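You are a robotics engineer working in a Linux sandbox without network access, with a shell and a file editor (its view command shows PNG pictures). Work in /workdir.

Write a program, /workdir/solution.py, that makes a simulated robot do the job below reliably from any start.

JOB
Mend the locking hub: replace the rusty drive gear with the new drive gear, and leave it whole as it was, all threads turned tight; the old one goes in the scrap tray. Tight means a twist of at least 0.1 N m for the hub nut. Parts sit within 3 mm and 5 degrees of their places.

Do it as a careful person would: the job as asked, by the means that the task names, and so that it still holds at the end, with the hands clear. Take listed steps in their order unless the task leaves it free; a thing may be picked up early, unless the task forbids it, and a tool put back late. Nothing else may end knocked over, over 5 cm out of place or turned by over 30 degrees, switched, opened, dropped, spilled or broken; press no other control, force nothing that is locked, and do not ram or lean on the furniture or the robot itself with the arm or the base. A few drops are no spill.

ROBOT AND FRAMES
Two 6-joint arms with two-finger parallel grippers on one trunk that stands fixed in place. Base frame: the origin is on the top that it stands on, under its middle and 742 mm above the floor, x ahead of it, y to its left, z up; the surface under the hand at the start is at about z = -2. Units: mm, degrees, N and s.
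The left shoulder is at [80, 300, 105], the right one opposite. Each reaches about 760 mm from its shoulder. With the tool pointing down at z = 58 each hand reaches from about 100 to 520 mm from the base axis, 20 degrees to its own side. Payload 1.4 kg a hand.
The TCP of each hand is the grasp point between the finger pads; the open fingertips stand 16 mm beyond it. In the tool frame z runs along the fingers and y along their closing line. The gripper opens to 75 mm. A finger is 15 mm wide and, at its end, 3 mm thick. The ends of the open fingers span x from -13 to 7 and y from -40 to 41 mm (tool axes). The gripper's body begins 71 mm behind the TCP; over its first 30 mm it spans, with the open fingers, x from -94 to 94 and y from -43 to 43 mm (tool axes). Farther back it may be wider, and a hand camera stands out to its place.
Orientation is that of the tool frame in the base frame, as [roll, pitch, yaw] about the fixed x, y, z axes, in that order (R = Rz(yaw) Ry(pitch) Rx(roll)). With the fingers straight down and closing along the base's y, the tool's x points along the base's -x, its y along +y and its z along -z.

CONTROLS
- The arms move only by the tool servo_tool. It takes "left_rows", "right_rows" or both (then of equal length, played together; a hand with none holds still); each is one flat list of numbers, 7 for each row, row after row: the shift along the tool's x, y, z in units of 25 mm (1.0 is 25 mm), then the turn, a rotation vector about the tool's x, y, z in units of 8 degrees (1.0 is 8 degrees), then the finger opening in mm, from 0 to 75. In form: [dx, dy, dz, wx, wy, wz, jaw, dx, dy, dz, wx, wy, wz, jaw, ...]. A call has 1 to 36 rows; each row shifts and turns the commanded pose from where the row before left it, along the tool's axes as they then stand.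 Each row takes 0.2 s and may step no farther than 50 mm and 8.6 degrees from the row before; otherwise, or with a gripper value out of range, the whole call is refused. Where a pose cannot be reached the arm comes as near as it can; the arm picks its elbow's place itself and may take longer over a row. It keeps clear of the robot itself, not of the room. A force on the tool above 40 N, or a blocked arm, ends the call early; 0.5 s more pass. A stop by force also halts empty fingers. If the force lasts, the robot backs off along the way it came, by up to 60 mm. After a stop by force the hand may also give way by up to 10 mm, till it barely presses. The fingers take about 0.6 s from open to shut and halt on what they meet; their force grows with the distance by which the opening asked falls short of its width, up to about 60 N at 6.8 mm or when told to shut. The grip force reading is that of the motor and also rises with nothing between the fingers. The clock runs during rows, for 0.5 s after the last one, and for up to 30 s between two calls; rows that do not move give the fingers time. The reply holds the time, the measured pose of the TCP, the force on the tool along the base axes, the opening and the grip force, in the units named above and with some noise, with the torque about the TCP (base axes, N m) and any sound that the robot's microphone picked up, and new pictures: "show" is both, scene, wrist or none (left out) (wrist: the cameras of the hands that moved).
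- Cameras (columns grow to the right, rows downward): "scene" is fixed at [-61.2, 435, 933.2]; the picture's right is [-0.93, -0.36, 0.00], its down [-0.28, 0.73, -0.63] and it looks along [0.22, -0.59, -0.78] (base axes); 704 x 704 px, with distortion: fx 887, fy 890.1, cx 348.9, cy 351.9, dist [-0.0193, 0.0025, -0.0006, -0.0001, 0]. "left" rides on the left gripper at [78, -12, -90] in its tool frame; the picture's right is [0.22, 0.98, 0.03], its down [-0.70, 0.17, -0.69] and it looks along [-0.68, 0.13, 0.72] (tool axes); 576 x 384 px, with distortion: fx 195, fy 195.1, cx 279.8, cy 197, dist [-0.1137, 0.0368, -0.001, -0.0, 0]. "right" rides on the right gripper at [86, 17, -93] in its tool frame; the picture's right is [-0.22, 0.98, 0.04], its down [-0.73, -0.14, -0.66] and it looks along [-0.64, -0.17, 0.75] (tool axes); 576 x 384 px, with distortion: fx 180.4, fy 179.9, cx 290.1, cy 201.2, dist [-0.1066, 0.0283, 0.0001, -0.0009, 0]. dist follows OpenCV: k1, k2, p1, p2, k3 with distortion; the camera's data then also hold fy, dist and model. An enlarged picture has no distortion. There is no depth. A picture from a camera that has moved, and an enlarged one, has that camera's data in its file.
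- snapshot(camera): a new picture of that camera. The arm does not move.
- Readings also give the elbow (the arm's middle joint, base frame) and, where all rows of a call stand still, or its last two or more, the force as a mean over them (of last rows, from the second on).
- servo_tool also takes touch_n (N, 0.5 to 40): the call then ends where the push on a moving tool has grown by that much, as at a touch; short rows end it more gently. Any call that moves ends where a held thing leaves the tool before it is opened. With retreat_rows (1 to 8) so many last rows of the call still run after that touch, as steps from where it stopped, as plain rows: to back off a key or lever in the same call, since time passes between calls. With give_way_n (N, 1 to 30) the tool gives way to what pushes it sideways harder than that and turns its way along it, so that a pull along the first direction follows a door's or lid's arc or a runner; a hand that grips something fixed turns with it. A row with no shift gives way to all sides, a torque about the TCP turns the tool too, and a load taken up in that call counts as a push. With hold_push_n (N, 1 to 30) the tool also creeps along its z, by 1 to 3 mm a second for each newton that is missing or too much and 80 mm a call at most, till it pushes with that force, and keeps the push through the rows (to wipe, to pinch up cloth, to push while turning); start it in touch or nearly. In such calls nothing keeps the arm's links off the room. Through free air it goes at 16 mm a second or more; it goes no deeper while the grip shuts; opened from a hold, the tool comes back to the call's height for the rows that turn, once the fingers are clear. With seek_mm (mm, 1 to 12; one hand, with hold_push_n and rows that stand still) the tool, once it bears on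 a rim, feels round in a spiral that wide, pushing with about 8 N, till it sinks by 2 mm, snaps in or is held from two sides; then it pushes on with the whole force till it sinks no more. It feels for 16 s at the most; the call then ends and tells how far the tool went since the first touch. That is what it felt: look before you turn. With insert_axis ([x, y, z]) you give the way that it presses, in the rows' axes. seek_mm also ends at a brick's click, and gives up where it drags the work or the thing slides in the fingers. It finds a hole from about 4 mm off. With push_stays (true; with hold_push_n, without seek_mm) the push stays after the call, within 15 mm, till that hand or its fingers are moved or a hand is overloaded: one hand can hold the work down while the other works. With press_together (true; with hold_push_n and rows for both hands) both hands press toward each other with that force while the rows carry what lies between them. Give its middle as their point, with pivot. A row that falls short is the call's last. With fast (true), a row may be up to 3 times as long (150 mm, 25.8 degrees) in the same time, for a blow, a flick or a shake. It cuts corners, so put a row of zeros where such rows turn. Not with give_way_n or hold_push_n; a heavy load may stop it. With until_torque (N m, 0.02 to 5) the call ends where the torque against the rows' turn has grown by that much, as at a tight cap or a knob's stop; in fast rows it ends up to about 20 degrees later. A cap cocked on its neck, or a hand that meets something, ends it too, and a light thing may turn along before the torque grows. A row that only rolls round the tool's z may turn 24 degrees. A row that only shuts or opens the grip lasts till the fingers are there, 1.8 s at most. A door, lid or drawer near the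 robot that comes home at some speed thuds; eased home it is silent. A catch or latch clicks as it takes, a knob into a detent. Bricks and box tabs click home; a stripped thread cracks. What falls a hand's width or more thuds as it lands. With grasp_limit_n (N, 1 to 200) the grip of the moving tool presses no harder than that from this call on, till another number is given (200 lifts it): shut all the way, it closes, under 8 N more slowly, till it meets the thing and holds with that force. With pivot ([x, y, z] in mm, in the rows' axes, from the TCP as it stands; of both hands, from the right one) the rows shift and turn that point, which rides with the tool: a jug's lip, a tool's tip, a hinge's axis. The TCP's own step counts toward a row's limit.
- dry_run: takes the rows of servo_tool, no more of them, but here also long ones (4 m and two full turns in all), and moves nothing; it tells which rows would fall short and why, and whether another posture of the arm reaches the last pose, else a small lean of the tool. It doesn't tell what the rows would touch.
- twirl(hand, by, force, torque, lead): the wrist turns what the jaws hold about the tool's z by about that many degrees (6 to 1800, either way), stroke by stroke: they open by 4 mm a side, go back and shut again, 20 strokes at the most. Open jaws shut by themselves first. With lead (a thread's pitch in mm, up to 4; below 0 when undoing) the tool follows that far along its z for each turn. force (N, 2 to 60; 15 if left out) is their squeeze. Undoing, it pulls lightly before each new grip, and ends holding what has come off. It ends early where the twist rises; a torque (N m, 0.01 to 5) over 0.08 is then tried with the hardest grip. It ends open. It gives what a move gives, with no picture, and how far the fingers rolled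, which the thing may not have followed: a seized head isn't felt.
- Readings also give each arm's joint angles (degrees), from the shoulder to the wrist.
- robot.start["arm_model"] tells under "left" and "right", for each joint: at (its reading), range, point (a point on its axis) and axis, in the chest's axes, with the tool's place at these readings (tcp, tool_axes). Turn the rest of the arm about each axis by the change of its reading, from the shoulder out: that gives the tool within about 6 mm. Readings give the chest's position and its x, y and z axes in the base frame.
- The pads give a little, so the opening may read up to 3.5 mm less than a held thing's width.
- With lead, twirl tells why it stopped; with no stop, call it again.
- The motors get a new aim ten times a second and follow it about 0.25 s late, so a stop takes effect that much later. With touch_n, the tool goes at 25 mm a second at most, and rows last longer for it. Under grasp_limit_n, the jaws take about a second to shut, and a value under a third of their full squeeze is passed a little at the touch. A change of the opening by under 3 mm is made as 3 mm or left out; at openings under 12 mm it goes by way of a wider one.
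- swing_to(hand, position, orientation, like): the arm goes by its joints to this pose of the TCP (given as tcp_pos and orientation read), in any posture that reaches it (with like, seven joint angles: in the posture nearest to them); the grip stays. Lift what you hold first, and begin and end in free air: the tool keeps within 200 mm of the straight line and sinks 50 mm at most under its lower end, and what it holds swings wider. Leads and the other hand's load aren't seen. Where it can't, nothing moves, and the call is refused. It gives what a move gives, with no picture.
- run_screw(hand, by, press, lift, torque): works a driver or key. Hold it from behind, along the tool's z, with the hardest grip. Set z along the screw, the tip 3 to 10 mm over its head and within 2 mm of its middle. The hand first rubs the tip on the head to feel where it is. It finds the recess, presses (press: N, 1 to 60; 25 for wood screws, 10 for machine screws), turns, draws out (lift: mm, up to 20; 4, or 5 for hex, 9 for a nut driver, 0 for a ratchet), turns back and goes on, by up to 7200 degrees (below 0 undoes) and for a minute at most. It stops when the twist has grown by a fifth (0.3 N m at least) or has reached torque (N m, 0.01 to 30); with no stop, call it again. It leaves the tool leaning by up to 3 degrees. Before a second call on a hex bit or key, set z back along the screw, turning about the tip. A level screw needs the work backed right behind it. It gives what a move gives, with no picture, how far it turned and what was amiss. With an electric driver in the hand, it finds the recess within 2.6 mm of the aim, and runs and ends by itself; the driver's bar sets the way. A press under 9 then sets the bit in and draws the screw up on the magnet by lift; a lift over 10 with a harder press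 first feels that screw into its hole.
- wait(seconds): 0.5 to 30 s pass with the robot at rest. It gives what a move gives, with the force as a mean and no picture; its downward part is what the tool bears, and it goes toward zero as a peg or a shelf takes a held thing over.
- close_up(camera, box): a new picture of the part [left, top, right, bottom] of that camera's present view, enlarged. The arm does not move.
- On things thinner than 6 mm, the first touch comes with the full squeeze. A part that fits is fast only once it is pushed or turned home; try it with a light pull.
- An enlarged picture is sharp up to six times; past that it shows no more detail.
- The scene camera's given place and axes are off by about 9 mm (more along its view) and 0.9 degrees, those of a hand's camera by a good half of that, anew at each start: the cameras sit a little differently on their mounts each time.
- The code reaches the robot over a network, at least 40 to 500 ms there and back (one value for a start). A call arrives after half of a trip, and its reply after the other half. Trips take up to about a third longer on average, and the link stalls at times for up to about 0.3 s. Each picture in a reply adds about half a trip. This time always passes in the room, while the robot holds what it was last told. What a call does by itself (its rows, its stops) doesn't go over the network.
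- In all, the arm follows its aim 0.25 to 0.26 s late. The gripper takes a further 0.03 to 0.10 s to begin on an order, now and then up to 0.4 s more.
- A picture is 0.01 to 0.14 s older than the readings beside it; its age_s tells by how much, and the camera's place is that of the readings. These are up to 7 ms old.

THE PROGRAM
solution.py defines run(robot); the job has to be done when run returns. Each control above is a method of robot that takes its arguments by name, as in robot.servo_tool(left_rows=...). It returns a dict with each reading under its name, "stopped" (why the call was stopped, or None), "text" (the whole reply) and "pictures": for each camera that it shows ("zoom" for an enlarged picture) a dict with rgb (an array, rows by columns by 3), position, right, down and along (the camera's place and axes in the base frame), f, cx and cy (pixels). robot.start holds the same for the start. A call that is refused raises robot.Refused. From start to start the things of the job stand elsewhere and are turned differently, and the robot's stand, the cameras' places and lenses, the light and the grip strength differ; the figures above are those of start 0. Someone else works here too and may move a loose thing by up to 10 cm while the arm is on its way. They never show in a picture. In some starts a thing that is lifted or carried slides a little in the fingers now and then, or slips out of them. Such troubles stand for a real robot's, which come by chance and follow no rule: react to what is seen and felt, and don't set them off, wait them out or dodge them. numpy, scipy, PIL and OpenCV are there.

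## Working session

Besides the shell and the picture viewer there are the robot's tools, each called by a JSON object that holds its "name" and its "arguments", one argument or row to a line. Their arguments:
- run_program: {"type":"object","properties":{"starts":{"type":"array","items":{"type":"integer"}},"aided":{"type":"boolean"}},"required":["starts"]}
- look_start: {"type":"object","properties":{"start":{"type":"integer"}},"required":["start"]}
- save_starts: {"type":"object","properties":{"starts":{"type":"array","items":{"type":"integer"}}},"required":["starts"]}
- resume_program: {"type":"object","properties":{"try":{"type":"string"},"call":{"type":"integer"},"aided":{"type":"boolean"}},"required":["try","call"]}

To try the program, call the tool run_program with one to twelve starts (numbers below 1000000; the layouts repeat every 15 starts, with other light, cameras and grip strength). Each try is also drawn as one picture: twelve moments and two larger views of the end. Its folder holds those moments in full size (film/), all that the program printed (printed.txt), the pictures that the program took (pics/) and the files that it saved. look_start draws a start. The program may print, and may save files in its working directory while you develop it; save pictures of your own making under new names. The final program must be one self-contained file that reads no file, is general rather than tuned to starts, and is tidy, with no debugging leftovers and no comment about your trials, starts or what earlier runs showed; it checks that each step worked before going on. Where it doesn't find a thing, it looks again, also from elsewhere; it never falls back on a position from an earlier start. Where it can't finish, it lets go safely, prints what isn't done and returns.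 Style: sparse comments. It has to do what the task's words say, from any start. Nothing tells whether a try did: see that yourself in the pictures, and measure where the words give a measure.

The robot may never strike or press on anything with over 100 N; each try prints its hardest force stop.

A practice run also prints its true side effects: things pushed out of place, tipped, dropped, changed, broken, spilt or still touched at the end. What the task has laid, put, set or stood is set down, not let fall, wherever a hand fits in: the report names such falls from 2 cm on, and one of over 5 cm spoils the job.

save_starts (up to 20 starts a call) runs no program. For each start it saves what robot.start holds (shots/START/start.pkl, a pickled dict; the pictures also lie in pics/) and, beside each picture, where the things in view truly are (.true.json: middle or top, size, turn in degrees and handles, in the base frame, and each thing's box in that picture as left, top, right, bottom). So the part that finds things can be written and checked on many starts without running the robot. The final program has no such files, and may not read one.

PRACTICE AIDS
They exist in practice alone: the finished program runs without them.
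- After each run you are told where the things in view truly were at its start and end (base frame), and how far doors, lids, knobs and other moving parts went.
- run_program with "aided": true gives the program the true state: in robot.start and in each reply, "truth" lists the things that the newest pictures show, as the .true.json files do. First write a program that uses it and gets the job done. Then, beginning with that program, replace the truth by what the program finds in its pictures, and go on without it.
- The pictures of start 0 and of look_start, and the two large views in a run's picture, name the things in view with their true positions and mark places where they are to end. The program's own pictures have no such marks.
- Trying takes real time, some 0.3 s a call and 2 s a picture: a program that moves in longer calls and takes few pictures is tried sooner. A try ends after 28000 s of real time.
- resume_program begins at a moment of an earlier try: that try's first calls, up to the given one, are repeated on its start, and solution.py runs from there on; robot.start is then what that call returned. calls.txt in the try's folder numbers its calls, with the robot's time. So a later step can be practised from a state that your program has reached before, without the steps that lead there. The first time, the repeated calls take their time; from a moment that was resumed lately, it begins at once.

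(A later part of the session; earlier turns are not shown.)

View /workdir/dev/t.png

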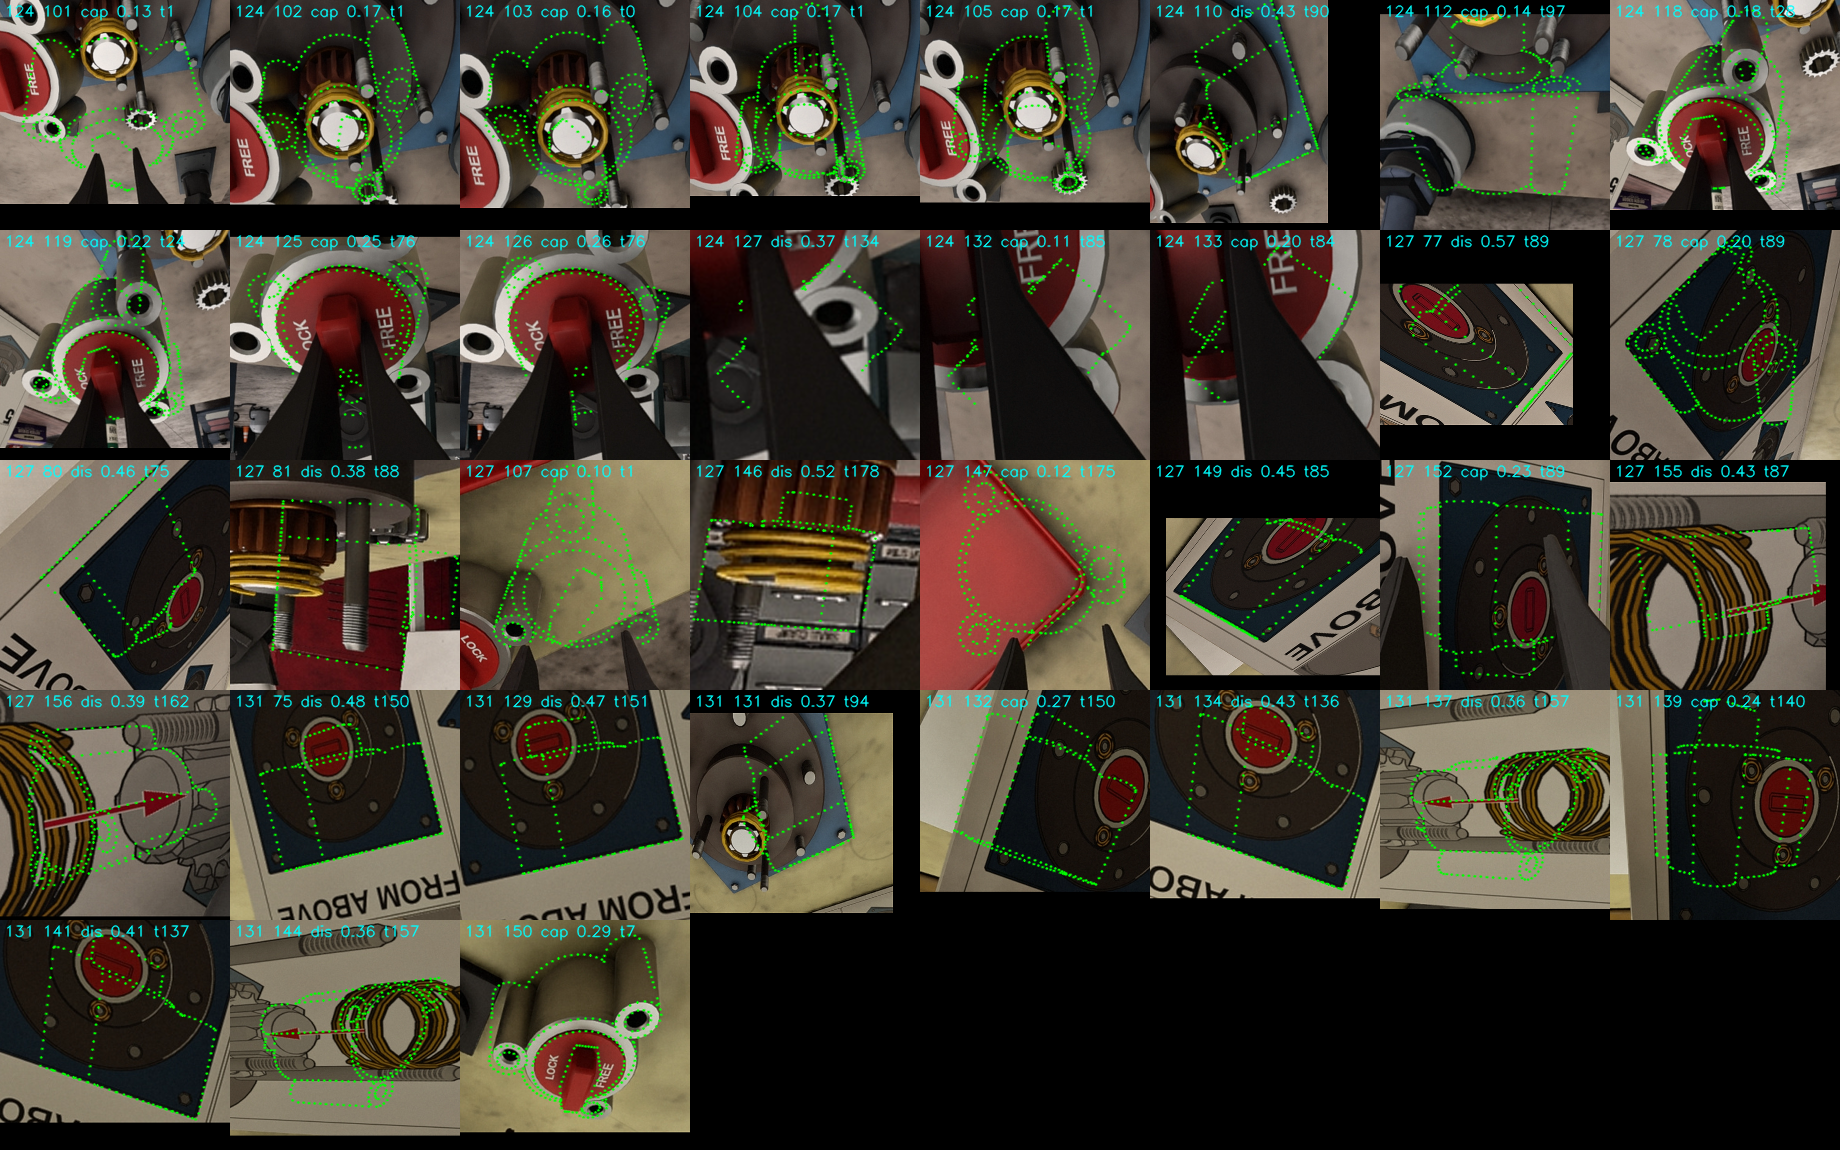

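```bash
cd /workdir/dev; wc -l src/*.py; cat src/a_vision.py
```

```text
  393 src/a_vision.py
  258 src/b_models.py
  247 src/c_arm.py
  210 src/d_bench.py
  311 src/e_eyes.py
  501 src/f_job.py
 1920 total
"""Mends the locking hub: swaps the rusty drive gear for the new one and closes the hub again.

The arms read their own pose only roughly, so all fine work is steered by edge models of the
hub, its parts and the fingers, which are fitted to enlarged pictures of the hand cameras.
Lengths are in mm and angles in degrees; poses are 4x4 matrices.
"""
from collections import namedtuple
from itertools import chain, product

import cv2
import numpy as np
from numpy.linalg import inv, norm
from scipy.optimize import least_squares
from scipy.spatial.transform import Rotation

RNG = np.random.default_rng(0)


# ---------------------------------------------------------------- geometry

def frame(p=(0, 0, 0), w=(0, 0, 0)):
    T = np.eye(4)
    T[:3, :3] = cv2.Rodrigues(np.radians(np.asarray(w, float)))[0]
    T[:3, 3] = p
    return T


def step(x):
    return frame(x[:3], x[3:6])


def gap(A, B):
    """Shift and turn that lead from pose A to pose B, in A's axes."""
    D = inv(A) @ B
    return np.r_[D[:3, 3], Rotation.from_matrix(D[:3, :3]).as_rotvec(degrees=True)]


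def apply(T, P):
    return np.asarray(P, float) @ T[:3, :3].T + T[:3, 3]


def carried(poses, balls):
    """Balls (x, y, z, r) as they ride with each of a stack of poses."""
    middles = balls[:, :3] @ poses[:, :3, :3].swapaxes(1, 2) + poses[:, None, :3, 3]
    return np.concatenate([middles, 0 * middles[..., :1] + balls[:, 3:]], -1)


def raised(T, dz):
    return frame((0, 0, dz)) @ T


def unit(v):
    return v / (norm(v, axis=-1, keepdims=True) + 1e-12)


def spin(angle):
    return frame(w=(0, 0, angle))


def polar(r, angle):
    return r * np.array([np.cos(np.radians(angle)), np.sin(np.radians(angle))])


def bearing(v):
    return np.degrees(np.arctan2(v[1], v[0]))


def wrap(angle, period=360):
    return (angle + period / 2) % period - period / 2


def tilt(T):
    return np.degrees(np.arccos(np.clip(T[2, 2], -1, 1)))


# ---------------------------------------------------------------- pictures

ANY, BLUE, RED, GOLD, YELLOW, DARK, BRIGHT = range(7)


def tones(rgb):
    r, g, b = np.moveaxis(rgb, -1, 0)
    light = np.log(r + g + b + 40) / 3
    warm = .6 * g + .4 * r
    return np.stack([light, (.7 * b + .3 * g - r) / (b + r + 20), (r - g) / (r + g + 20),
                     (warm - b) / (warm + b + 20), (g - b) / (g + b + 120), -light, light], -1)


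class View:
    def __init__(self, pic):
        self.rgb = np.ascontiguousarray(pic["rgb"])
        self.img = cv2.GaussianBlur(self.rgb.astype(np.float32), (0, 0), 0.7)
        self.size = np.array(self.rgb.shape[1::-1])
        self.f = np.array([pic["f"], pic.get("fy", pic["f"])])
        self.c = np.array([pic["cx"], pic["cy"]])
        self.dist = np.array(pic.get("dist", np.zeros(5)), float)
        self.told = frame(pic["position"])
        axes = np.array([pic["right"], pic["down"], pic["along"]]).T
        self.told[:3, :3] = Rotation.from_matrix(axes).as_matrix()
        self.pose = self.told
        self.open, self.known_slopes = np.ones(self.rgb.shape[:2], np.uint8), {}

    def project(self, P):
        z = np.maximum(P[..., 2], 1e-3)
        x, y = P[..., 0] / z, P[..., 1] / z
        k1, k2, p1, p2 = self.dist[:4]
        r2 = np.minimum(x * x + y * y, .45 * (self.size / self.f) @ (self.size / self.f))
        g = 1 + k1 * r2 + k2 * r2 * r2 + 2 * p1 * np.clip(y, -3, 3) + 2 * p2 * np.clip(x, -3, 3)
        return np.stack([x * g + p2 * r2, y * g + p1 * r2], -1) * self.f + self.c

    def pixels(self, points):
        return self.project(apply(inv(self.pose), points))

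    def ground(self, uv, z):
        """Where the rays through these pixels meet the level z."""
        want = (np.asarray(uv, float) - self.c) / self.f
        P = np.concatenate([want, np.ones(want.shape[:-1] + (1,))], -1)
        for _ in range(12):
            r2 = (P[..., :2] ** 2).sum(-1, keepdims=True)
            slope = np.maximum(1 + 3 * self.dist[0] * r2 + 5 * self.dist[1] * r2 * r2, .8)
            P[..., :2] += (want - (self.project(P) - self.c) / self.f) / slope
        rays, eye = P @ self.pose[:3, :3].T, self.pose[:3, 3]
        return eye + rays * (z - eye[2]) / np.minimum(rays[..., 2:], -1e-3)

    def box(self, P):
        """The part of the picture that holds these points (camera frame), or None."""
        uv = self.project(P[P[:, 2] > 10])
        if not len(uv):
            return None
        low, high = np.clip([uv.min(0) - 6, uv.max(0) + 6], 0, self.size)
        return [int(x) for x in (*low, *high)] if min(high - low) >= 16 else None

    def sample(self, uv, img=None):
        m = np.clip(uv, -1e4, 1e4).astype(np.float32)
        return cv2.remap(self.img if img is None else img, m[..., 0], m[..., 1],
                         cv2.INTER_LINEAR, borderMode=cv2.BORDER_REPLICATE)

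    def shows(self, uv):
        inside = ((uv > 3) & (uv < self.size - 4)).all(-1)
        at = np.clip(uv, 0, self.size - 1).round().astype(int)
        return inside & (self.open[at[..., 1], at[..., 0]] > 0)

    def cover(self, P, margin=4):
        """Marks the hull of these points (camera frame) as hiding what lies behind it."""
        hull = cv2.convexHull(np.clip(self.project(P), -8000, 8000).astype(np.int32))
        cv2.fillConvexPoly(self.open, hull, 0)
        cv2.polylines(self.open, [hull], True, 0, 2 * margin)

    def only_golden(self):
        """Hides all but the yellow and golden patches with their surroundings."""
        g, b = self.img[..., 1], self.img[..., 2]
        hue = (g - b) / (g + b + 20)
        self.open &= cv2.dilate((hue > max(.25, np.median(hue) + .17)).astype(np.uint8), np.ones((11, 11)))

    def normals(self, T, E):
        P = apply(T, E[:, :3])
        uv = self.project(P)
        t = unit(self.project(P + .05 * E[:, 3:6] @ T[:3, :3].T) - uv)
        return uv, np.c_[t[:, 1], -t[:, 0]]

    def edges(self, uv, n, tone, reach):
        """For each half pixel of each search line: the nearest edge's offset and its worth."""
        o = np.arange(-reach - 2.5, reach + 2.6, .5)
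        line = uv[:, None] + o[None, :, None] * n[:, None]
        t = np.c_[-n[:, 1], n[:, 0]][:, None]
        c = sum(self.sample(line + k * t) for k in (-1.3, 0, 1.3)) / 3
        g = norm(c[:, 6:-2] - c[:, 2:-6], axis=2)
        before, here, after = g[:, :-2], g[:, 1:-1], g[:, 2:]
        contrast = here / np.sqrt(c[:, 5:-5].mean(2) + 30)
        worth = contrast ** 2 / (contrast ** 2 + 1.5)
        hue = np.take_along_axis(tones(c), tone[:, None, None], 2)[..., 0]
        agrees = np.clip((hue[:, 10:] - hue[:, :-10]) / .1, 0, 1)
        worth *= np.where(tone[:, None] == ANY, 1, agrees) * ((here >= before) & (here > after))
        worth *= self.shows(line[:, 5:-5]) & (worth > .2)
        place = o[5:-5] + np.clip(.25 * (before - after) / np.minimum(before - 2 * here + after, -1e-6), -.5, .5)
        k = np.arange(worth.shape[1])
        low = np.maximum.accumulate(np.where(worth > 0, k, -9999), 1)
        high = np.minimum.accumulate(np.where(worth > 0, k, 9999)[:, ::-1], 1)[:, ::-1]
        near = np.clip(np.where(k - low < high - k, low, high), 0, k[-1])
        return np.take_along_axis(place, near, 1), np.take_along_axis(worth, near, 1)

    def slopes(self, shrink):
        """For each tone, the way in which it grows, in a picture that is smaller by that factor."""
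        if shrink in self.known_slopes:
            return self.known_slopes[shrink]
        small = lambda img: cv2.resize(img, None, fx=1 / shrink, fy=1 / shrink, interpolation=cv2.INTER_AREA)
        du, dv = np.gradient(tones(cv2.GaussianBlur(small(self.img), (0, 0), 1)), axis=(1, 0))
        gain = small(self.open)[..., None] / np.sqrt(du * du + dv * dv + .025 ** 2)
        slopes = np.stack([(d * gain).astype(np.float16) for d in (du, dv)], -1)
        slopes[[0, -1]] = slopes[:, [0, -1]] = 0
        return self.known_slopes.setdefault(shrink, slopes)

    def bare(self, points):
        """Which pixels show bare table: the large, even patches of the commonest colour at these points."""
        logs = np.log(cv2.GaussianBlur(self.img, (0, 0), 1.2) + 6)
        hue, light = logs @ [[1, .5], [-1, .5], [0, -1]], logs.mean(2)
        uv = self.pixels(points[norm(points - self.pose[:3, 3], axis=1) < 3 * self.pose[2, 3]])
        u, v = uv[self.shows(uv)].astype(int).T
        if len(u) < 20:
            return 0 * self.open
        hues, lights = (x[v, u][::len(u) // 600 + 1] for x in (hue, light))
        alike = norm(hues[:, None] - hues, axis=2) < .045
        table = alike[np.argmax(alike @ (np.exp(lights) * np.clip(hues[:, 1], .02, .2)))]
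        off = norm((hue - np.median(hues[table], 0)) / (.06, .085), axis=2)
        mask = ((off < 1) & (np.hypot(*np.gradient(light)) < .06)).astype(np.uint8)
        holes = cv2.connectedComponents(1 - mask)[1]
        mask[np.bincount(holes.ravel())[holes] < 40] = 1
        mask = cv2.morphologyEx(mask * self.open, cv2.MORPH_OPEN, np.ones((5, 5)))
        patch = cv2.connectedComponents(mask)[1]
        area, offs, sums = (np.bincount(patch.ravel(), x.ravel()) for x in (mask, off, light))
        sure = (area > 800) & (np.bincount(patch[v, u], minlength=len(area)) > 10)
        return mask * (sure & (offs < .65 * area) & (sums > (np.median(lights[table]) - .35) * area))[patch]


Fit = namedtuple("Fit", "share pose")


def best(fits):
    return max(fits, key=lambda fit: fit.share)


def search_lines(shots, T, spread):
    lines = []
    for view, model in shots:
        M = inv(view.pose) @ T
        E = model(inv(M)[:3, 3])
        uv, n = view.normals(M, E)
        seen = view.shows(uv)
        if seen.any():
            E, uv, n = E[seen], uv[seen], n[seen]
            J = np.stack([((view.project(apply(M @ step(d), E[:, :3])) - uv) * n).sum(1)
                          for d in 1e-3 * np.eye(6)], 1) * 1e3
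            lines.append((view, E, uv, n, J))
    if sum(len(line[1]) for line in lines) < 12:
        return None
    J = np.vstack([line[4] for line in lines])
    reach = int(np.clip(3 * np.percentile(norm(J @ spread, axis=1), 90), 5, 70))
    found = [view.edges(uv, n, E[:, 7].astype(int), reach) for view, E, uv, n, _ in lines]
    place, worth = (np.vstack(x) for x in zip(*found))
    return J, place, worth, np.concatenate([line[1][:, 6] for line in lines]), reach


def align(shots, guess, doubt, tries=60):
    """Fits an object's pose to shots (view, edge model), and tells what share of its edges was found.

    doubt is how far the guess may be off along and about each of the object's axes. Many starting
    poses each settle on the edges nearest to them, and the one that explains most edges wins.
    """
    doubt = np.asarray(doubt, float)
    T = guess
    for width, count in ((1, tries), (.4, tries // 2), (.15, tries // 3), (0, 1)):
        lines = search_lines(shots, T, np.diag(doubt * width))
        if lines is None:
            return Fit(0., guess)
        J, place, worth, weight, reach = lines
        rows, JJ = np.arange(len(J)), (J[:, :, None] * J[:, None]).reshape(len(J), 36)
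        home = gap(T, guess)
        scale = width * np.linspace(0, 1.3, max(count, 1))[:, None]
        X = RNG.normal(size=(len(scale), 6)) * doubt * scale
        blur = np.maximum(1, width * np.median(norm(J * doubt, axis=1)) * RNG.uniform(.1, .8, scale.shape))
        for cooled in np.r_[np.linspace(0, 1, 8), 1, 1]:
            sigma = blur ** (1 - cooled) * .8 ** cooled
            at = X @ J.T
            k = np.clip(np.round(2 * (at + reach)).astype(int), 0, 4 * reach)
            target, value = place[rows, k], worth[rows, k] * weight
            w = value / (1 + ((target - at) / sigma) ** 2) ** 2 / sigma ** 2
            info = (w @ JJ).reshape(-1, 6, 6)
            X = np.linalg.solve(info + np.diag(doubt ** -2), ((w * target) @ J + home / doubt ** 2)[..., None])[..., 0]
        support = (value * np.exp(-.5 * ((target - X @ J.T) / .8) ** 2)).sum(1)
        winner = np.argmax(support - .5 * (((X - home) / doubt) ** 2).sum(1))
        T = T @ step(X[winner])
    return Fit(support[winner] / max(weight.sum(), 50), T)


def scan(view, model, guesses, reach, pitch, count=5):
    """Slides each guess over a level grid; returns the best few placements."""
    to_camera = inv(view.pose)
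    ticks = pitch * np.arange(-np.ceil(reach / pitch), np.ceil(reach / pitch) + 1)
    shifts = np.stack([*np.meshgrid(ticks, ticks), 0 * ticks + 0 * ticks[:, None]], -1).reshape(-1, 3)
    shrink = np.clip(.55 * pitch * view.f[0] / max(apply(to_camera, guesses[0][:3, 3])[2], 50), 1, 16)
    shrink = 2 ** (round(3 * np.log2(shrink)) / 3)
    slopes, found = view.slopes(shrink), []
    for guess in guesses:
        M = to_camera @ guess
        E = model(inv(M)[:3, 3])
        E = E[np.linspace(0, len(E) - 1, min(len(E), 150)).astype(int)]
        n, tone = view.normals(M, E)[1], E[:, 7].astype(int)
        uv = view.project(apply(M, E[:, :3]) + (shifts @ to_camera[:3, :3].T)[:, None])
        at = np.clip((uv + .5) / shrink, 0, np.array(slopes.shape[1::-1]) - 1).astype(int)
        slope = slopes[at[..., 1], at[..., 0], tone]
        across, along = (slope * n).sum(-1), (slope * n[:, ::-1] * (1, -1)).sum(-1)
        score = (across * np.where(tone == ANY, across, abs(across)) - along ** 2 / 2) @ E[:, 6] / E[:, 6].sum()
        peaks = np.flatnonzero(score >= cv2.dilate(score.reshape(len(ticks), -1), np.ones((3, 3))).ravel())
        found += [Fit(score[i], frame(shifts[i]) @ guess) for i in peaks[np.argsort(-score[peaks])[:count]]]
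    return sorted(found, key=lambda fit: -fit.share)[:count]


# ---------------------------------------------------------------- edge models
# An edge sample is a point, its tangent, a weight and the tone on its inner (left) side.

BACKWARDS = [1, 1, 1, -1, -1, -1]


def stroke(points, n):
    """n samples on each leg of a polyline."""
    V = np.asarray(points, float)
    legs = np.diff(V, axis=0)
    P = V[:-1, None] + legs[:, None] * ((np.arange(n) + .5) / n)[:, None]
    return np.c_[P.reshape(-1, 3), np.repeat(unit(legs), n, 0)]


def ring(r, z, n, c=(0, 0)):
    a = (np.arange(n) + .5) * 2 * np.pi / n
    return np.c_[c[0] + r * np.cos(a), c[1] + r * np.sin(a), 0 * a + z, -np.sin(a), np.cos(a), 0 * a]


def polygon(r, z, sides, n, c=(0, 0), phase=0):
    """A regular polygon whose sides lie r from its middle."""
    x, y = polar(r / np.cos(np.pi / sides), phase + (np.arange(sides + 1) - .5) * 360 / sides)
    return stroke(np.c_[c[0] + x, c[1] + y, 0 * x + z], n)


def oblong(a, b, z, n):
    return stroke([[a, -b, z], [a, b, z], [-a, b, z], [-a, -b, z], [a, -b, z]], n)


def star(flank, z, count, n):
    """A loop of equal teeth, from the points (distance out, half width) of one flank."""
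    tooth = [(r, -w, z) for r, w in flank] + [(r, w, z) for r, w in flank[::-1]]
    V = np.vstack([apply(spin(i * 360 / count), tooth) for i in range(count)])
    return stroke(np.r_[V, V[:1]], n)


def outline(loop, profile, eye):
    """Level parts of the silhouette of a convex stack of loops, given from the bottom up as (r, z)."""
    E = [loop(r, z) for r, z in profile]
    out = np.c_[E[0][:, 4], -E[0][:, 3]]
    faces = [np.full(len(out), eye[2] < profile[0][1])]
    for i, e in enumerate(E):
        dr, dz = np.subtract(profile[i + 1], profile[i]) if i + 1 < len(E) else (-1, 0)
        d = eye - e[:, :3]
        faces.append((d[:, :2] * out).sum(1) * dz - d[:, 2] * dr > 0)
    return np.vstack([e[faces[i] != faces[i + 1]] * (1 if eye[2] > e[0, 2] else BACKWARDS) for i, e in enumerate(E)])


def flanks(r, z0, z1, n, eye, c=(0, 0)):
    """The two upright silhouette lines of a cylinder."""
    d = eye[:2] - c
    half = np.degrees(np.arccos(min(r / (norm(d) + 1e-9), 1)))
    a, b = c + polar(r, bearing(d) + half), c + polar(r, bearing(d) - half)
    return np.vstack([stroke([[*a, z0], [*a, z1]], n), stroke([[*b, z1], [*b, z0]], n)])


def mark(E, tone=ANY, weight=1.):
    return np.c_[E, np.full(len(E), weight), np.full(len(E), tone)]


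def drum(r, z0, z1, tone):
    """A rough model: the silhouette of an upright cylinder."""
    return lambda eye: mark(np.r_[outline(lambda r, z: ring(r, z, 28), [(r, z0), (r, z1)], eye),
                                  flanks(r, z0, z1, 2, eye)], tone)


def unhidden(parts, eye, posts):
    """Drops the samples that lie behind upright cylinders (x, y, r, z0, z1)."""
    E = np.vstack(parts)
    d = eye - E[:, :3]
    dz = np.where(abs(d[:, 2]) < 1e-6, 1e-6, d[:, 2])
    keep = np.ones(len(E), bool)
    for x, y, r, z0, z1 in posts:
        ta, tb = (z0 - E[:, 2]) / dz, (z1 - E[:, 2]) / dz
        t0, t1 = np.maximum(np.minimum(ta, tb), 0), np.minimum(np.maximum(ta, tb), 1)
        q = E[:, :2] - (x, y)
        t = np.clip(-(q * d[:, :2]).sum(1) / ((d[:, :2] ** 2).sum(1) + 1e-9), t0, t1)
        keep &= (t1 <= t0) | (norm(q + t[:, None] * d[:, :2], axis=1) >= r)
    return E[keep]


def skyline(E, eye, posts):
    """Keeps the samples that have none of these cylinders behind their outer side."""
    E = np.r_[E, E * BACKWARDS]
    outside = E[:, :3] + 2 * unit(np.cross(E[:, 3:], eye - E[:, :3]))
    return unhidden([np.c_[2 * outside - eye, E]], eye, posts)[:, 3:]


def thinned(E, eye, pitch):
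    """Thins out samples that crowd together as the eye sees them."""
    return E[np.sort(np.unique(np.round(unit(E[:, :3] - eye) * norm(eye) / pitch), axis=0, return_index=True)[1])]


def scaled(model, s, **options):
    return lambda eye: model(eye / s, **options) * [s, s, s, 1, 1, 1, 1, 1]
```

```bash
cd /workdir/dev; cat src/b_models.py
```

```text
# Sizes of the hub and its parts at scale 1. Each frame has its origin under the thing's middle.
STUD_CIRCLE, STUD_TOP, STUD_ANGLES = 37., 117.2, (0, 120, 240)
BODY_TOP, GEAR_SEAT, SPRING_SEAT, SHAFT_TOP, CAP_TOP = 53., 54.8, 78.2, 93.4, 103.
NUT_HEIGHT, PITCH, THREAD_TOP = 11., 1.25, 112.5


def finger_edges(eye, jaw):
    outer = [[5.55, 24.2, -50.9], [5.75, 14, -26.9], [5.6, 7.77, -11.73], [5.62, 3, 15]]
    tip = [[6.38, 2.3, 14.66], [6.38, 1.1, 14.66]]
    back = [[5.6, 0, 15.3], [-5.17, 0, 15.4], [-17.3, 0, 1.9], [-31.1, .96, -13.3], [-44.9, 1.88, -28.6]]
    front = [[5.6, 0, 15.3], [5.6, 0, 2], [5.6, 2.28, -35]]
    parts = []
    for side in (1, -1):
        E = np.vstack([stroke(outer, 10), stroke(tip, 4), stroke(back if side * eye[1] < jaw / 2 else front, 8)])
        E[:, 1] += jaw / 2
        parts.append(E * [1, side, 1, side, 1, side])
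    return mark(np.vstack(parts), DARK)


def finger_hulls(jaw):
    tip = [[6, 0, 15.5], [6, 3, 15.5], [-5.5, 0, 15.5], [6, 8, -12], [6, .5, -12], [-30, .5, -12]]
    root = [[6, 8, -12], [6, .5, -12], [-30, .5, -12], [6, 25, -52], [6, 25, -71], [6, 2, -71], [-80, 2, -71]]
    hulls = [(np.array(h) + [0, jaw / 2, 0]) * [1, side, 1] for h in (tip, root) for side in (1, -1)]
    return hulls + [np.array([[x, y, z] for x in (-80, -10) for y in (-70, 70) for z in (-55, -100)])]


def hand_balls(jaw):
    back = stroke([[-4.6, 1, 15], [-17, 1, 1.5], [-44, 3, -29], [-70, 5, -58]], 5)[:, :3]
    front = stroke([[4.6, 2, 15], [4.6, 6.8, -12], [4.6, 23, -51], [-60, 23, -66]], 5)[:, :3]
    side = stroke([[-4, 2, 15], [-14, 6, -12], [-30, 21, -51]], 4)[:, :3]
    finger = np.insert(np.vstack([[[4.6, 1.5, 14.5], [-4.2, 1.5, 14.5]], back, front, side]), 3, 1, axis=1)
    body = [[x, y, -91, 22] for x in (-72, -44, -16) for y in (-24, 24)]
    body += [[20, 0, -90, 16], [50, 0, -90, 16], [-44, 0, -135, 40], [-44, 0, -180, 40]]
    return np.vstack([(finger + [0, jaw / 2, 0, 0]) * [1, way, 1, 1] for way in (1, -1)] + [body])


def hub_edges(eye, capped=True, dial=False):
    parts = [mark(outline(lambda r, z: polygon(r, z, 4, 25), [(93.5, 0), (95, 1.4), (95, 4.4), (93.5, 5.9)], eye), BLUE),
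             mark(outline(lambda r, z: ring(r, z, 80), [(80.4, 6), (81.9, 7.4), (81.9, 16.5), (80.4, 18)], eye)
                  * BACKWARDS, BLUE),
             mark(ring(48, 52.45, 40), ANY, .5)]
    parts += [mark(polygon(4, 11.7, 6, 1, polar(115.9, a)), BRIGHT) for a in range(45, 360, 90)]
    parts += [mark(ring(4.7, 46.25, 14, polar(68, a)), BRIGHT) for a in range(30, 360, 60)]
    parts += [mark(ring(2.7, STUD_TOP, 16, polar(STUD_CIRCLE, a)), BRIGHT) for a in STUD_ANGLES]
    posts = [(0, 0, 80, 8, 16), (0, 0, 47, 18, 52.4)] + [(*polar(68, a), 6.5, 18, 44) for a in range(30, 360, 60)]
    if dial:
        parts.append(mark(ring(23.8, 104.4, 40), RED, .5))
    if capped:
        posts += [(0, 0, 32, 55, 103)] + [(0, y, 7.5, 106, 124) for y in (-12, 0, 12)]
        posts += [(*polar(STUD_CIRCLE, a), 11, 55, 114) for a in STUD_ANGLES]
    else:
        posts += [(0, 0, 24, 55, 100)] + [(*polar(STUD_CIRCLE, a), 5, 55, 114) for a in STUD_ANGLES]
    return unhidden(parts, eye, posts)


def hub_rough(eye):
    parts = [mark(polygon(95, 3, 4, 12), BLUE), mark(ring(82, 12, 36) * BACKWARDS, BLUE), mark(ring(24, 105, 24), RED)]
    return unhidden(parts, eye, [(0, 0, 47, 18, 100)])


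def nut_edges(eye):
    top, posts = ring(6.32, NUT_HEIGHT, 30), [(0, 0, 8.3, 0, 1)]
    flange = mark(outline(lambda r, z: ring(r, z, 30), [(8.62, .3), (8.62, 1)], eye), GOLD)
    if eye[2] > NUT_HEIGHT:
        parts = [mark(top), mark(ring(4.26, NUT_HEIGHT, 24) * BACKWARDS, GOLD)]
    else:
        parts = [mark(top[top[:, :2] @ eye[:2] > 0] * BACKWARDS, GOLD)]
    if eye[2] < 0:
        parts.append(mark(ring(4.26, 0, 24), ANY, .6))
    for a in range(30, 390, 60):
        corner = polar(7.48, a)
        if max(polar(1, a + side) @ (eye[:2] - corner) for side in (30, -30)) > 0:
            parts.append(mark(stroke([[*corner, 2.2], [*corner, 9.8]], 8)))
    return np.r_[unhidden([flange], eye, [(0, 0, 7.3, 2, NUT_HEIGHT)]), unhidden(parts, eye, posts)]


TUBES = polar(STUD_CIRCLE, STUD_ANGLES).T
CAP_POSTS = ([(0, 0, 29.2, .3, 48.4)] + [(*tube, 9.2, .3, 49.4) for tube in TUBES]
             + [(0, y, 4.9, 52, 66) for y in range(-10, 11, 5)])


def cap_lines(eye):
    """The edges of the cap's dial, of the dial's grip and of the metal, hidden ones included."""
    grip = [outline(lambda r, z: oblong(5.9 + r, 15.95 + r, z, 8), [(0, 51), (0, 66.2), (-1.5, 67.7)], eye)]
    grip += [stroke([[x, y, 53], [x, y, 66]], 5) for x in (-5.4, 5.4) for y in (-15.5, 15.5) if (eye[0] / x > 1) != (eye[1] / y > 1)]
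    metal = [np.r_[ring(r, top, n, c), ring(r, 1. if eye[2] > 60 else .1, n, c), flanks(r, 2, 47, 12, eye, c)]
             for c, r, top, n in [((0, 0), 29.7, 48.7, 56)] + [(tube, 9.76, 49.7, 20) for tube in TUBES]]
    return outline(lambda r, z: ring(r, z, 50), [(23.8, 49.8), (23.8, 51.8)], eye), np.vstack(grip), np.vstack(metal)


def cap_edges(eye):
    dial, *plain = cap_lines(eye)
    if eye[2] > 60:
        plain += [ring(5.6, 49.7, 14, tube) for tube in TUBES]
    elif eye[2] < -10:
        plain += [ring(26.7, 0, 40)] + [ring(4.63, 0, 14, tube) for tube in TUBES]
    return thinned(unhidden([mark(dial, RED), mark(np.vstack(plain))], eye, CAP_POSTS), eye, 2.2)


def cap_rough(eye):
    dial, grip, metal = cap_lines(eye)
    E = unhidden([mark(np.r_[dial, skyline(grip, eye, CAP_POSTS)], RED, 2), mark(metal)], eye, CAP_POSTS)
    return np.r_[thinned(E, eye, 6), thinned(mark(skyline(metal, eye, CAP_POSTS), BLUE), eye, 8)]


def spring_edges(eye):
    turned = np.arange(-72, 1) * 22.5
    coil = np.c_[polar(18, turned + 90).T, 14.6 + 2.83 * turned / 360]
    E, wire = stroke(coil, 3), stroke(coil, 7)[:, :3] - eye
    side = np.c_[1.55 * unit(np.cross(E[:, 3:], eye - E[:, :3])), 0 * E[:, 3:]]
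    rays = unit(np.r_[E + 1.5 * side, E - 1.5 * side][:, :3] - eye)
    clear = ((wire ** 2).sum(1) - (rays @ wire.T) ** 2).min(1) > 4
    return mark(np.r_[E + side, (E - side) * BACKWARDS][clear], YELLOW)


GEAR_FACE = np.r_[star([(19.2, 2.15), (20.37, 1.13), (22.6, .41)], 21, 18, 1),
                  star([(15.55, 3.97), (13.59, 1.63)], 21, 6, 4) * BACKWARDS]
GEAR_FOOT = star([(18.93, 2.52), (23.84, 1.04)], 2.5, 18, 2)
GEAR_RIDGES = np.vstack([stroke(apply(spin(a), [[23.84, w, 3], [23.84, w, 18]]), 7)
                         for a in range(0, 360, 20) for w in (-1.04, 1.04)])


def gear_edges(eye):
    if eye[2] < 10.5:
        return gear_edges(eye * (1, -1, -1) + (0, 0, 21)) * (1, -1, -1, 1, -1, -1, 1, 1) + (0, 0, 21, 0, 0, 0, 0, 0)
    facing = lambda E: E[(unit(E[:, :2]) * unit(eye[:2] - E[:, :2])).sum(1) > .3]
    steep = np.clip((eye[2] - 21) / norm(eye) / .4, .08, 1)
    ridges = [mark(facing(GEAR_RIDGES), ANY, 1 - steep), mark(flanks(23.4, 3, 18, 12, eye), ANY, 1 - steep)]
    return np.vstack([mark(GEAR_FACE, ANY, steep), mark(facing(GEAR_FOOT), ANY, .5)] + ridges * bool(steep < 1))


def washer_edges(eye):
    E = outline(lambda r, z: ring(r, z, 130), [(23, .3), (23, 4.2)], eye)
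    return mark(E[E[:, :2] @ eye[:2] > 0])


def gear_rough(eye):
    if abs(eye[2] - 21) < .25 * norm(eye):
        return drum(23, 2, 19, BLUE)(eye)
    return mark(np.r_[ring(20.3, 21, 24), ring(14.6, 21, 20) * BACKWARDS], BLUE)


# A solid is (x, y, half length, half width, rounding, top). grips gives the width for each heading of
# the hand and high the fingertips' height there; waist is where a tumbled thing is taken, wall a ring's
# thickness, and entry the height in the hub at which the fit begins.
Kind = namedtuple("Kind", "name solids edges rough period grips high waist wall lean force entry", defaults=[None] * 10)

HUB = Kind("hub", [(0, 0, 95, 95, 0, 6), (0, 0, 0, 0, 82, 18), (0, 0, 0, 0, 48, BODY_TOP), (0, 0, 0, 0, 13, SHAFT_TOP)]
           + [(*polar(115.9, a), 0, 0, 6, 12) for a in range(45, 360, 90)]
           + [(*polar(68, a), 0, 0, 6.5, 47) for a in range(30, 360, 60)]
           + [(*polar(STUD_CIRCLE, a), 0, 0, 4, STUD_TOP) for a in STUD_ANGLES], hub_edges, hub_rough, 90)
NUT = Kind("nut", [(0, 0, 0, 0, 8.7, NUT_HEIGHT)], nut_edges, drum(8, 0, 10, GOLD), 60,
           dict.fromkeys(range(0, 360, 60), 12.6), high=4.6, waist=3, lean=0, force=40, entry=STUD_TOP)
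CAP = Kind("cap", [(0, 0, 0, 0, 30, 50), (0, 0, 0, 0, 24, 52), (0, 0, 6, 16, 0, 68)]
           + [(*polar(STUD_CIRCLE, a), 0, 0, 10, 50) for a in STUD_ANGLES], cap_edges, cap_rough, 360,
           {90: 12, 270: 12, 0: 32, 180: 32}, high=56.5, waist=62, lean=20, force=200, entry=STUD_TOP)
SPRING = Kind("spring", [(0, 0, 0, 0, 19.6, 16.4)], spring_edges, drum(19.5, 2, 14, YELLOW), 360,
              dict.fromkeys(STUD_ANGLES, 39), high=4.5, waist=8, wall=3, lean=0, force=30, entry=SHAFT_TOP)
NEW_GEAR = Kind("new gear", [(0, 0, 0, 0, 23.8, 21)], gear_edges, gear_rough, 60,
                dict.fromkeys(range(0, 360, 20), 46), high=9, waist=11.5, wall=8, lean=0, force=200, entry=SHAFT_TOP)
OLD_GEAR = NEW_GEAR._replace(name="rusty gear", rough=drum(23, 2, 20, RED))
WASHER = Kind("washer", [(0, 0, 0, 0, 23, 4.2)], washer_edges, period=0)


def tray_kind(a, b):
    walls = [(x * (a - 3), 0, 0, b - 3, 3, 31) for x in (-1, 1)] + [(0, y * (b - 3), a - 3, 0, 3, 31) for y in (-1, 1)]
    return Kind("scrap tray", [(0, 0, a, b, 0, 3)] + walls)


class Thing:
    def __init__(self, kind, pose, size=1., seat=None):
        self.kind, self.name, self.pose, self.seat, self.lost = kind, kind.name, pose, seat, False
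        self.resize(size)

    def resize(self, size):
        self.size, S = size, size * np.array(self.kind.solids, float)
        self.shape, self.radius, self.height = S, (norm(S[:, :2], axis=1) + norm(S[:, 2:4], axis=1) + S[:, 4]).max(), S[:, 5].max()

    @property
    def at(self):
        return self.pose[:3, 3]

    @property
    def yaw(self):
        return bearing(self.pose[:2, 0])

    @property
    def middle(self):
        return apply(self.pose, (0, 0, self.height / 2))

    @property
    def top(self):
        return apply(self.pose, self.hull())[:, 2].max()

    @property
    def tumbled(self):
        return tilt(self.pose) > 9

    def model(self, **options):
        return scaled(self.kind.edges, self.size, **options)

    def spot(self, z, r=0., angle=0.):
        return self.pose @ frame(self.size * np.r_[polar(r, angle), z])

    def hull(self, margin=0.):
        return np.vstack([ring(np.hypot(a, b) + r + margin, z, 12, (x, y))[:, :3]
                          for x, y, a, b, r, top in self.shape for z in (0, top)])

    def solids(self):
        S = self.shape
        middles = apply(self.pose, np.c_[S[:, :2], S[:, 5]])
        if self.tumbled:
            return np.array([[*self.middle[:2], 0, 0, self.radius, self.top, 0]])
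        return np.c_[middles[:, :2], S[:, 2:5], middles[:, 2], np.full(len(S), self.yaw)]

    def grasps(self):
        """The tool's poses in this thing's frame for taking it, each with its width and its merit."""
        kind = self.kind
        return [(hand((0, 0, kind.high * self.size), a, lean) @ frame((0, 0, -TIP)), width * self.size, -width - abs(lean))
                for a, width in kind.grips.items() for lean in (kind.lean, 25, -28)]

    def rescues(self):
        """The same for a thing that has tumbled or is hemmed in: the fingers close level, from any side."""
        kind, axis, options = self.kind, self.pose[:3, 2], []
        headings = bearing(axis) + np.arange(0, 360, 30 if abs(axis[2]) > .85 else 90)
        tools = inv(self.pose) @ [hand(self.at, a, lean) for a in headings for lean in range(-36, 37, 9)]
        if kind is CAP and axis[2] < .75:
            return list(self.tube_grasps(tools))
        for grasp in frame((0, 0, kind.waist * self.size)) @ tools @ frame((0, 0, min(.4 * self.radius, 6) - TIP)):
            x, y, z = abs(grasp[:3, 1])
            if z < .4:
                width = self.size * (12 * x + 32 * y) if kind is CAP else 2 * self.radius - 2
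                merit = 2 * min(tilt(grasp), 150) + .3 * tilt(grasp) - width - 400
                options.append((grasp, width, merit))
                if kind.wall and tilt(grasp) > 160:
                    options.append((grasp @ frame((0, self.radius - kind.wall / 2, 0)), kind.wall, merit - 40))
            elif z > .9 and kind is not CAP:
                options.append((grasp, self.height, tilt(self.pose @ grasp) - 450))
        return options

    def tube_grasps(self, tools):
        """Ways to take the cap by one of its tubes, with the fingers clear of its body."""
        (r, top), width = self.shape[0, 4:], 2 * self.shape[-1, 4]
        fingers = hand_balls(width)[:, :3]
        for tube, z, roll in product(TUBES, (6, 24), (0, -18, 18, -36, 36)):
            for grasp in frame(self.size * np.r_[tube, z], (0, 0, roll)) @ tools @ frame((0, 0, 3 - TIP)):
                P, skew = apply(grasp, fingers), abs(grasp[2, 1])
                if skew < .3 and np.maximum(norm(P[:, :2], axis=1) - r, abs(P[:, 2] - top / 2) - top / 2).min() > 1:
                    yield grasp, width, 2.3 * tilt(grasp) + z - abs(roll) - 100 * skew - abs(tube @ grasp[:2, 1]) - 450

    def lies(self, middle, tilts):
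        """Poses of this thing with its middle at this point, for each tilt toward so many sides."""
        return [frame(middle, (0, 0, side)) @ frame(w=(0, -angle, 0)) @ frame((0, 0, -self.height / 2))
                for angle, sides in tilts.items() for side in np.arange(sides) * 360 / sides]

    def seats(self):
        return np.array([self.seat @ spin(a) for a in range(0, 360, self.kind.period)])
```

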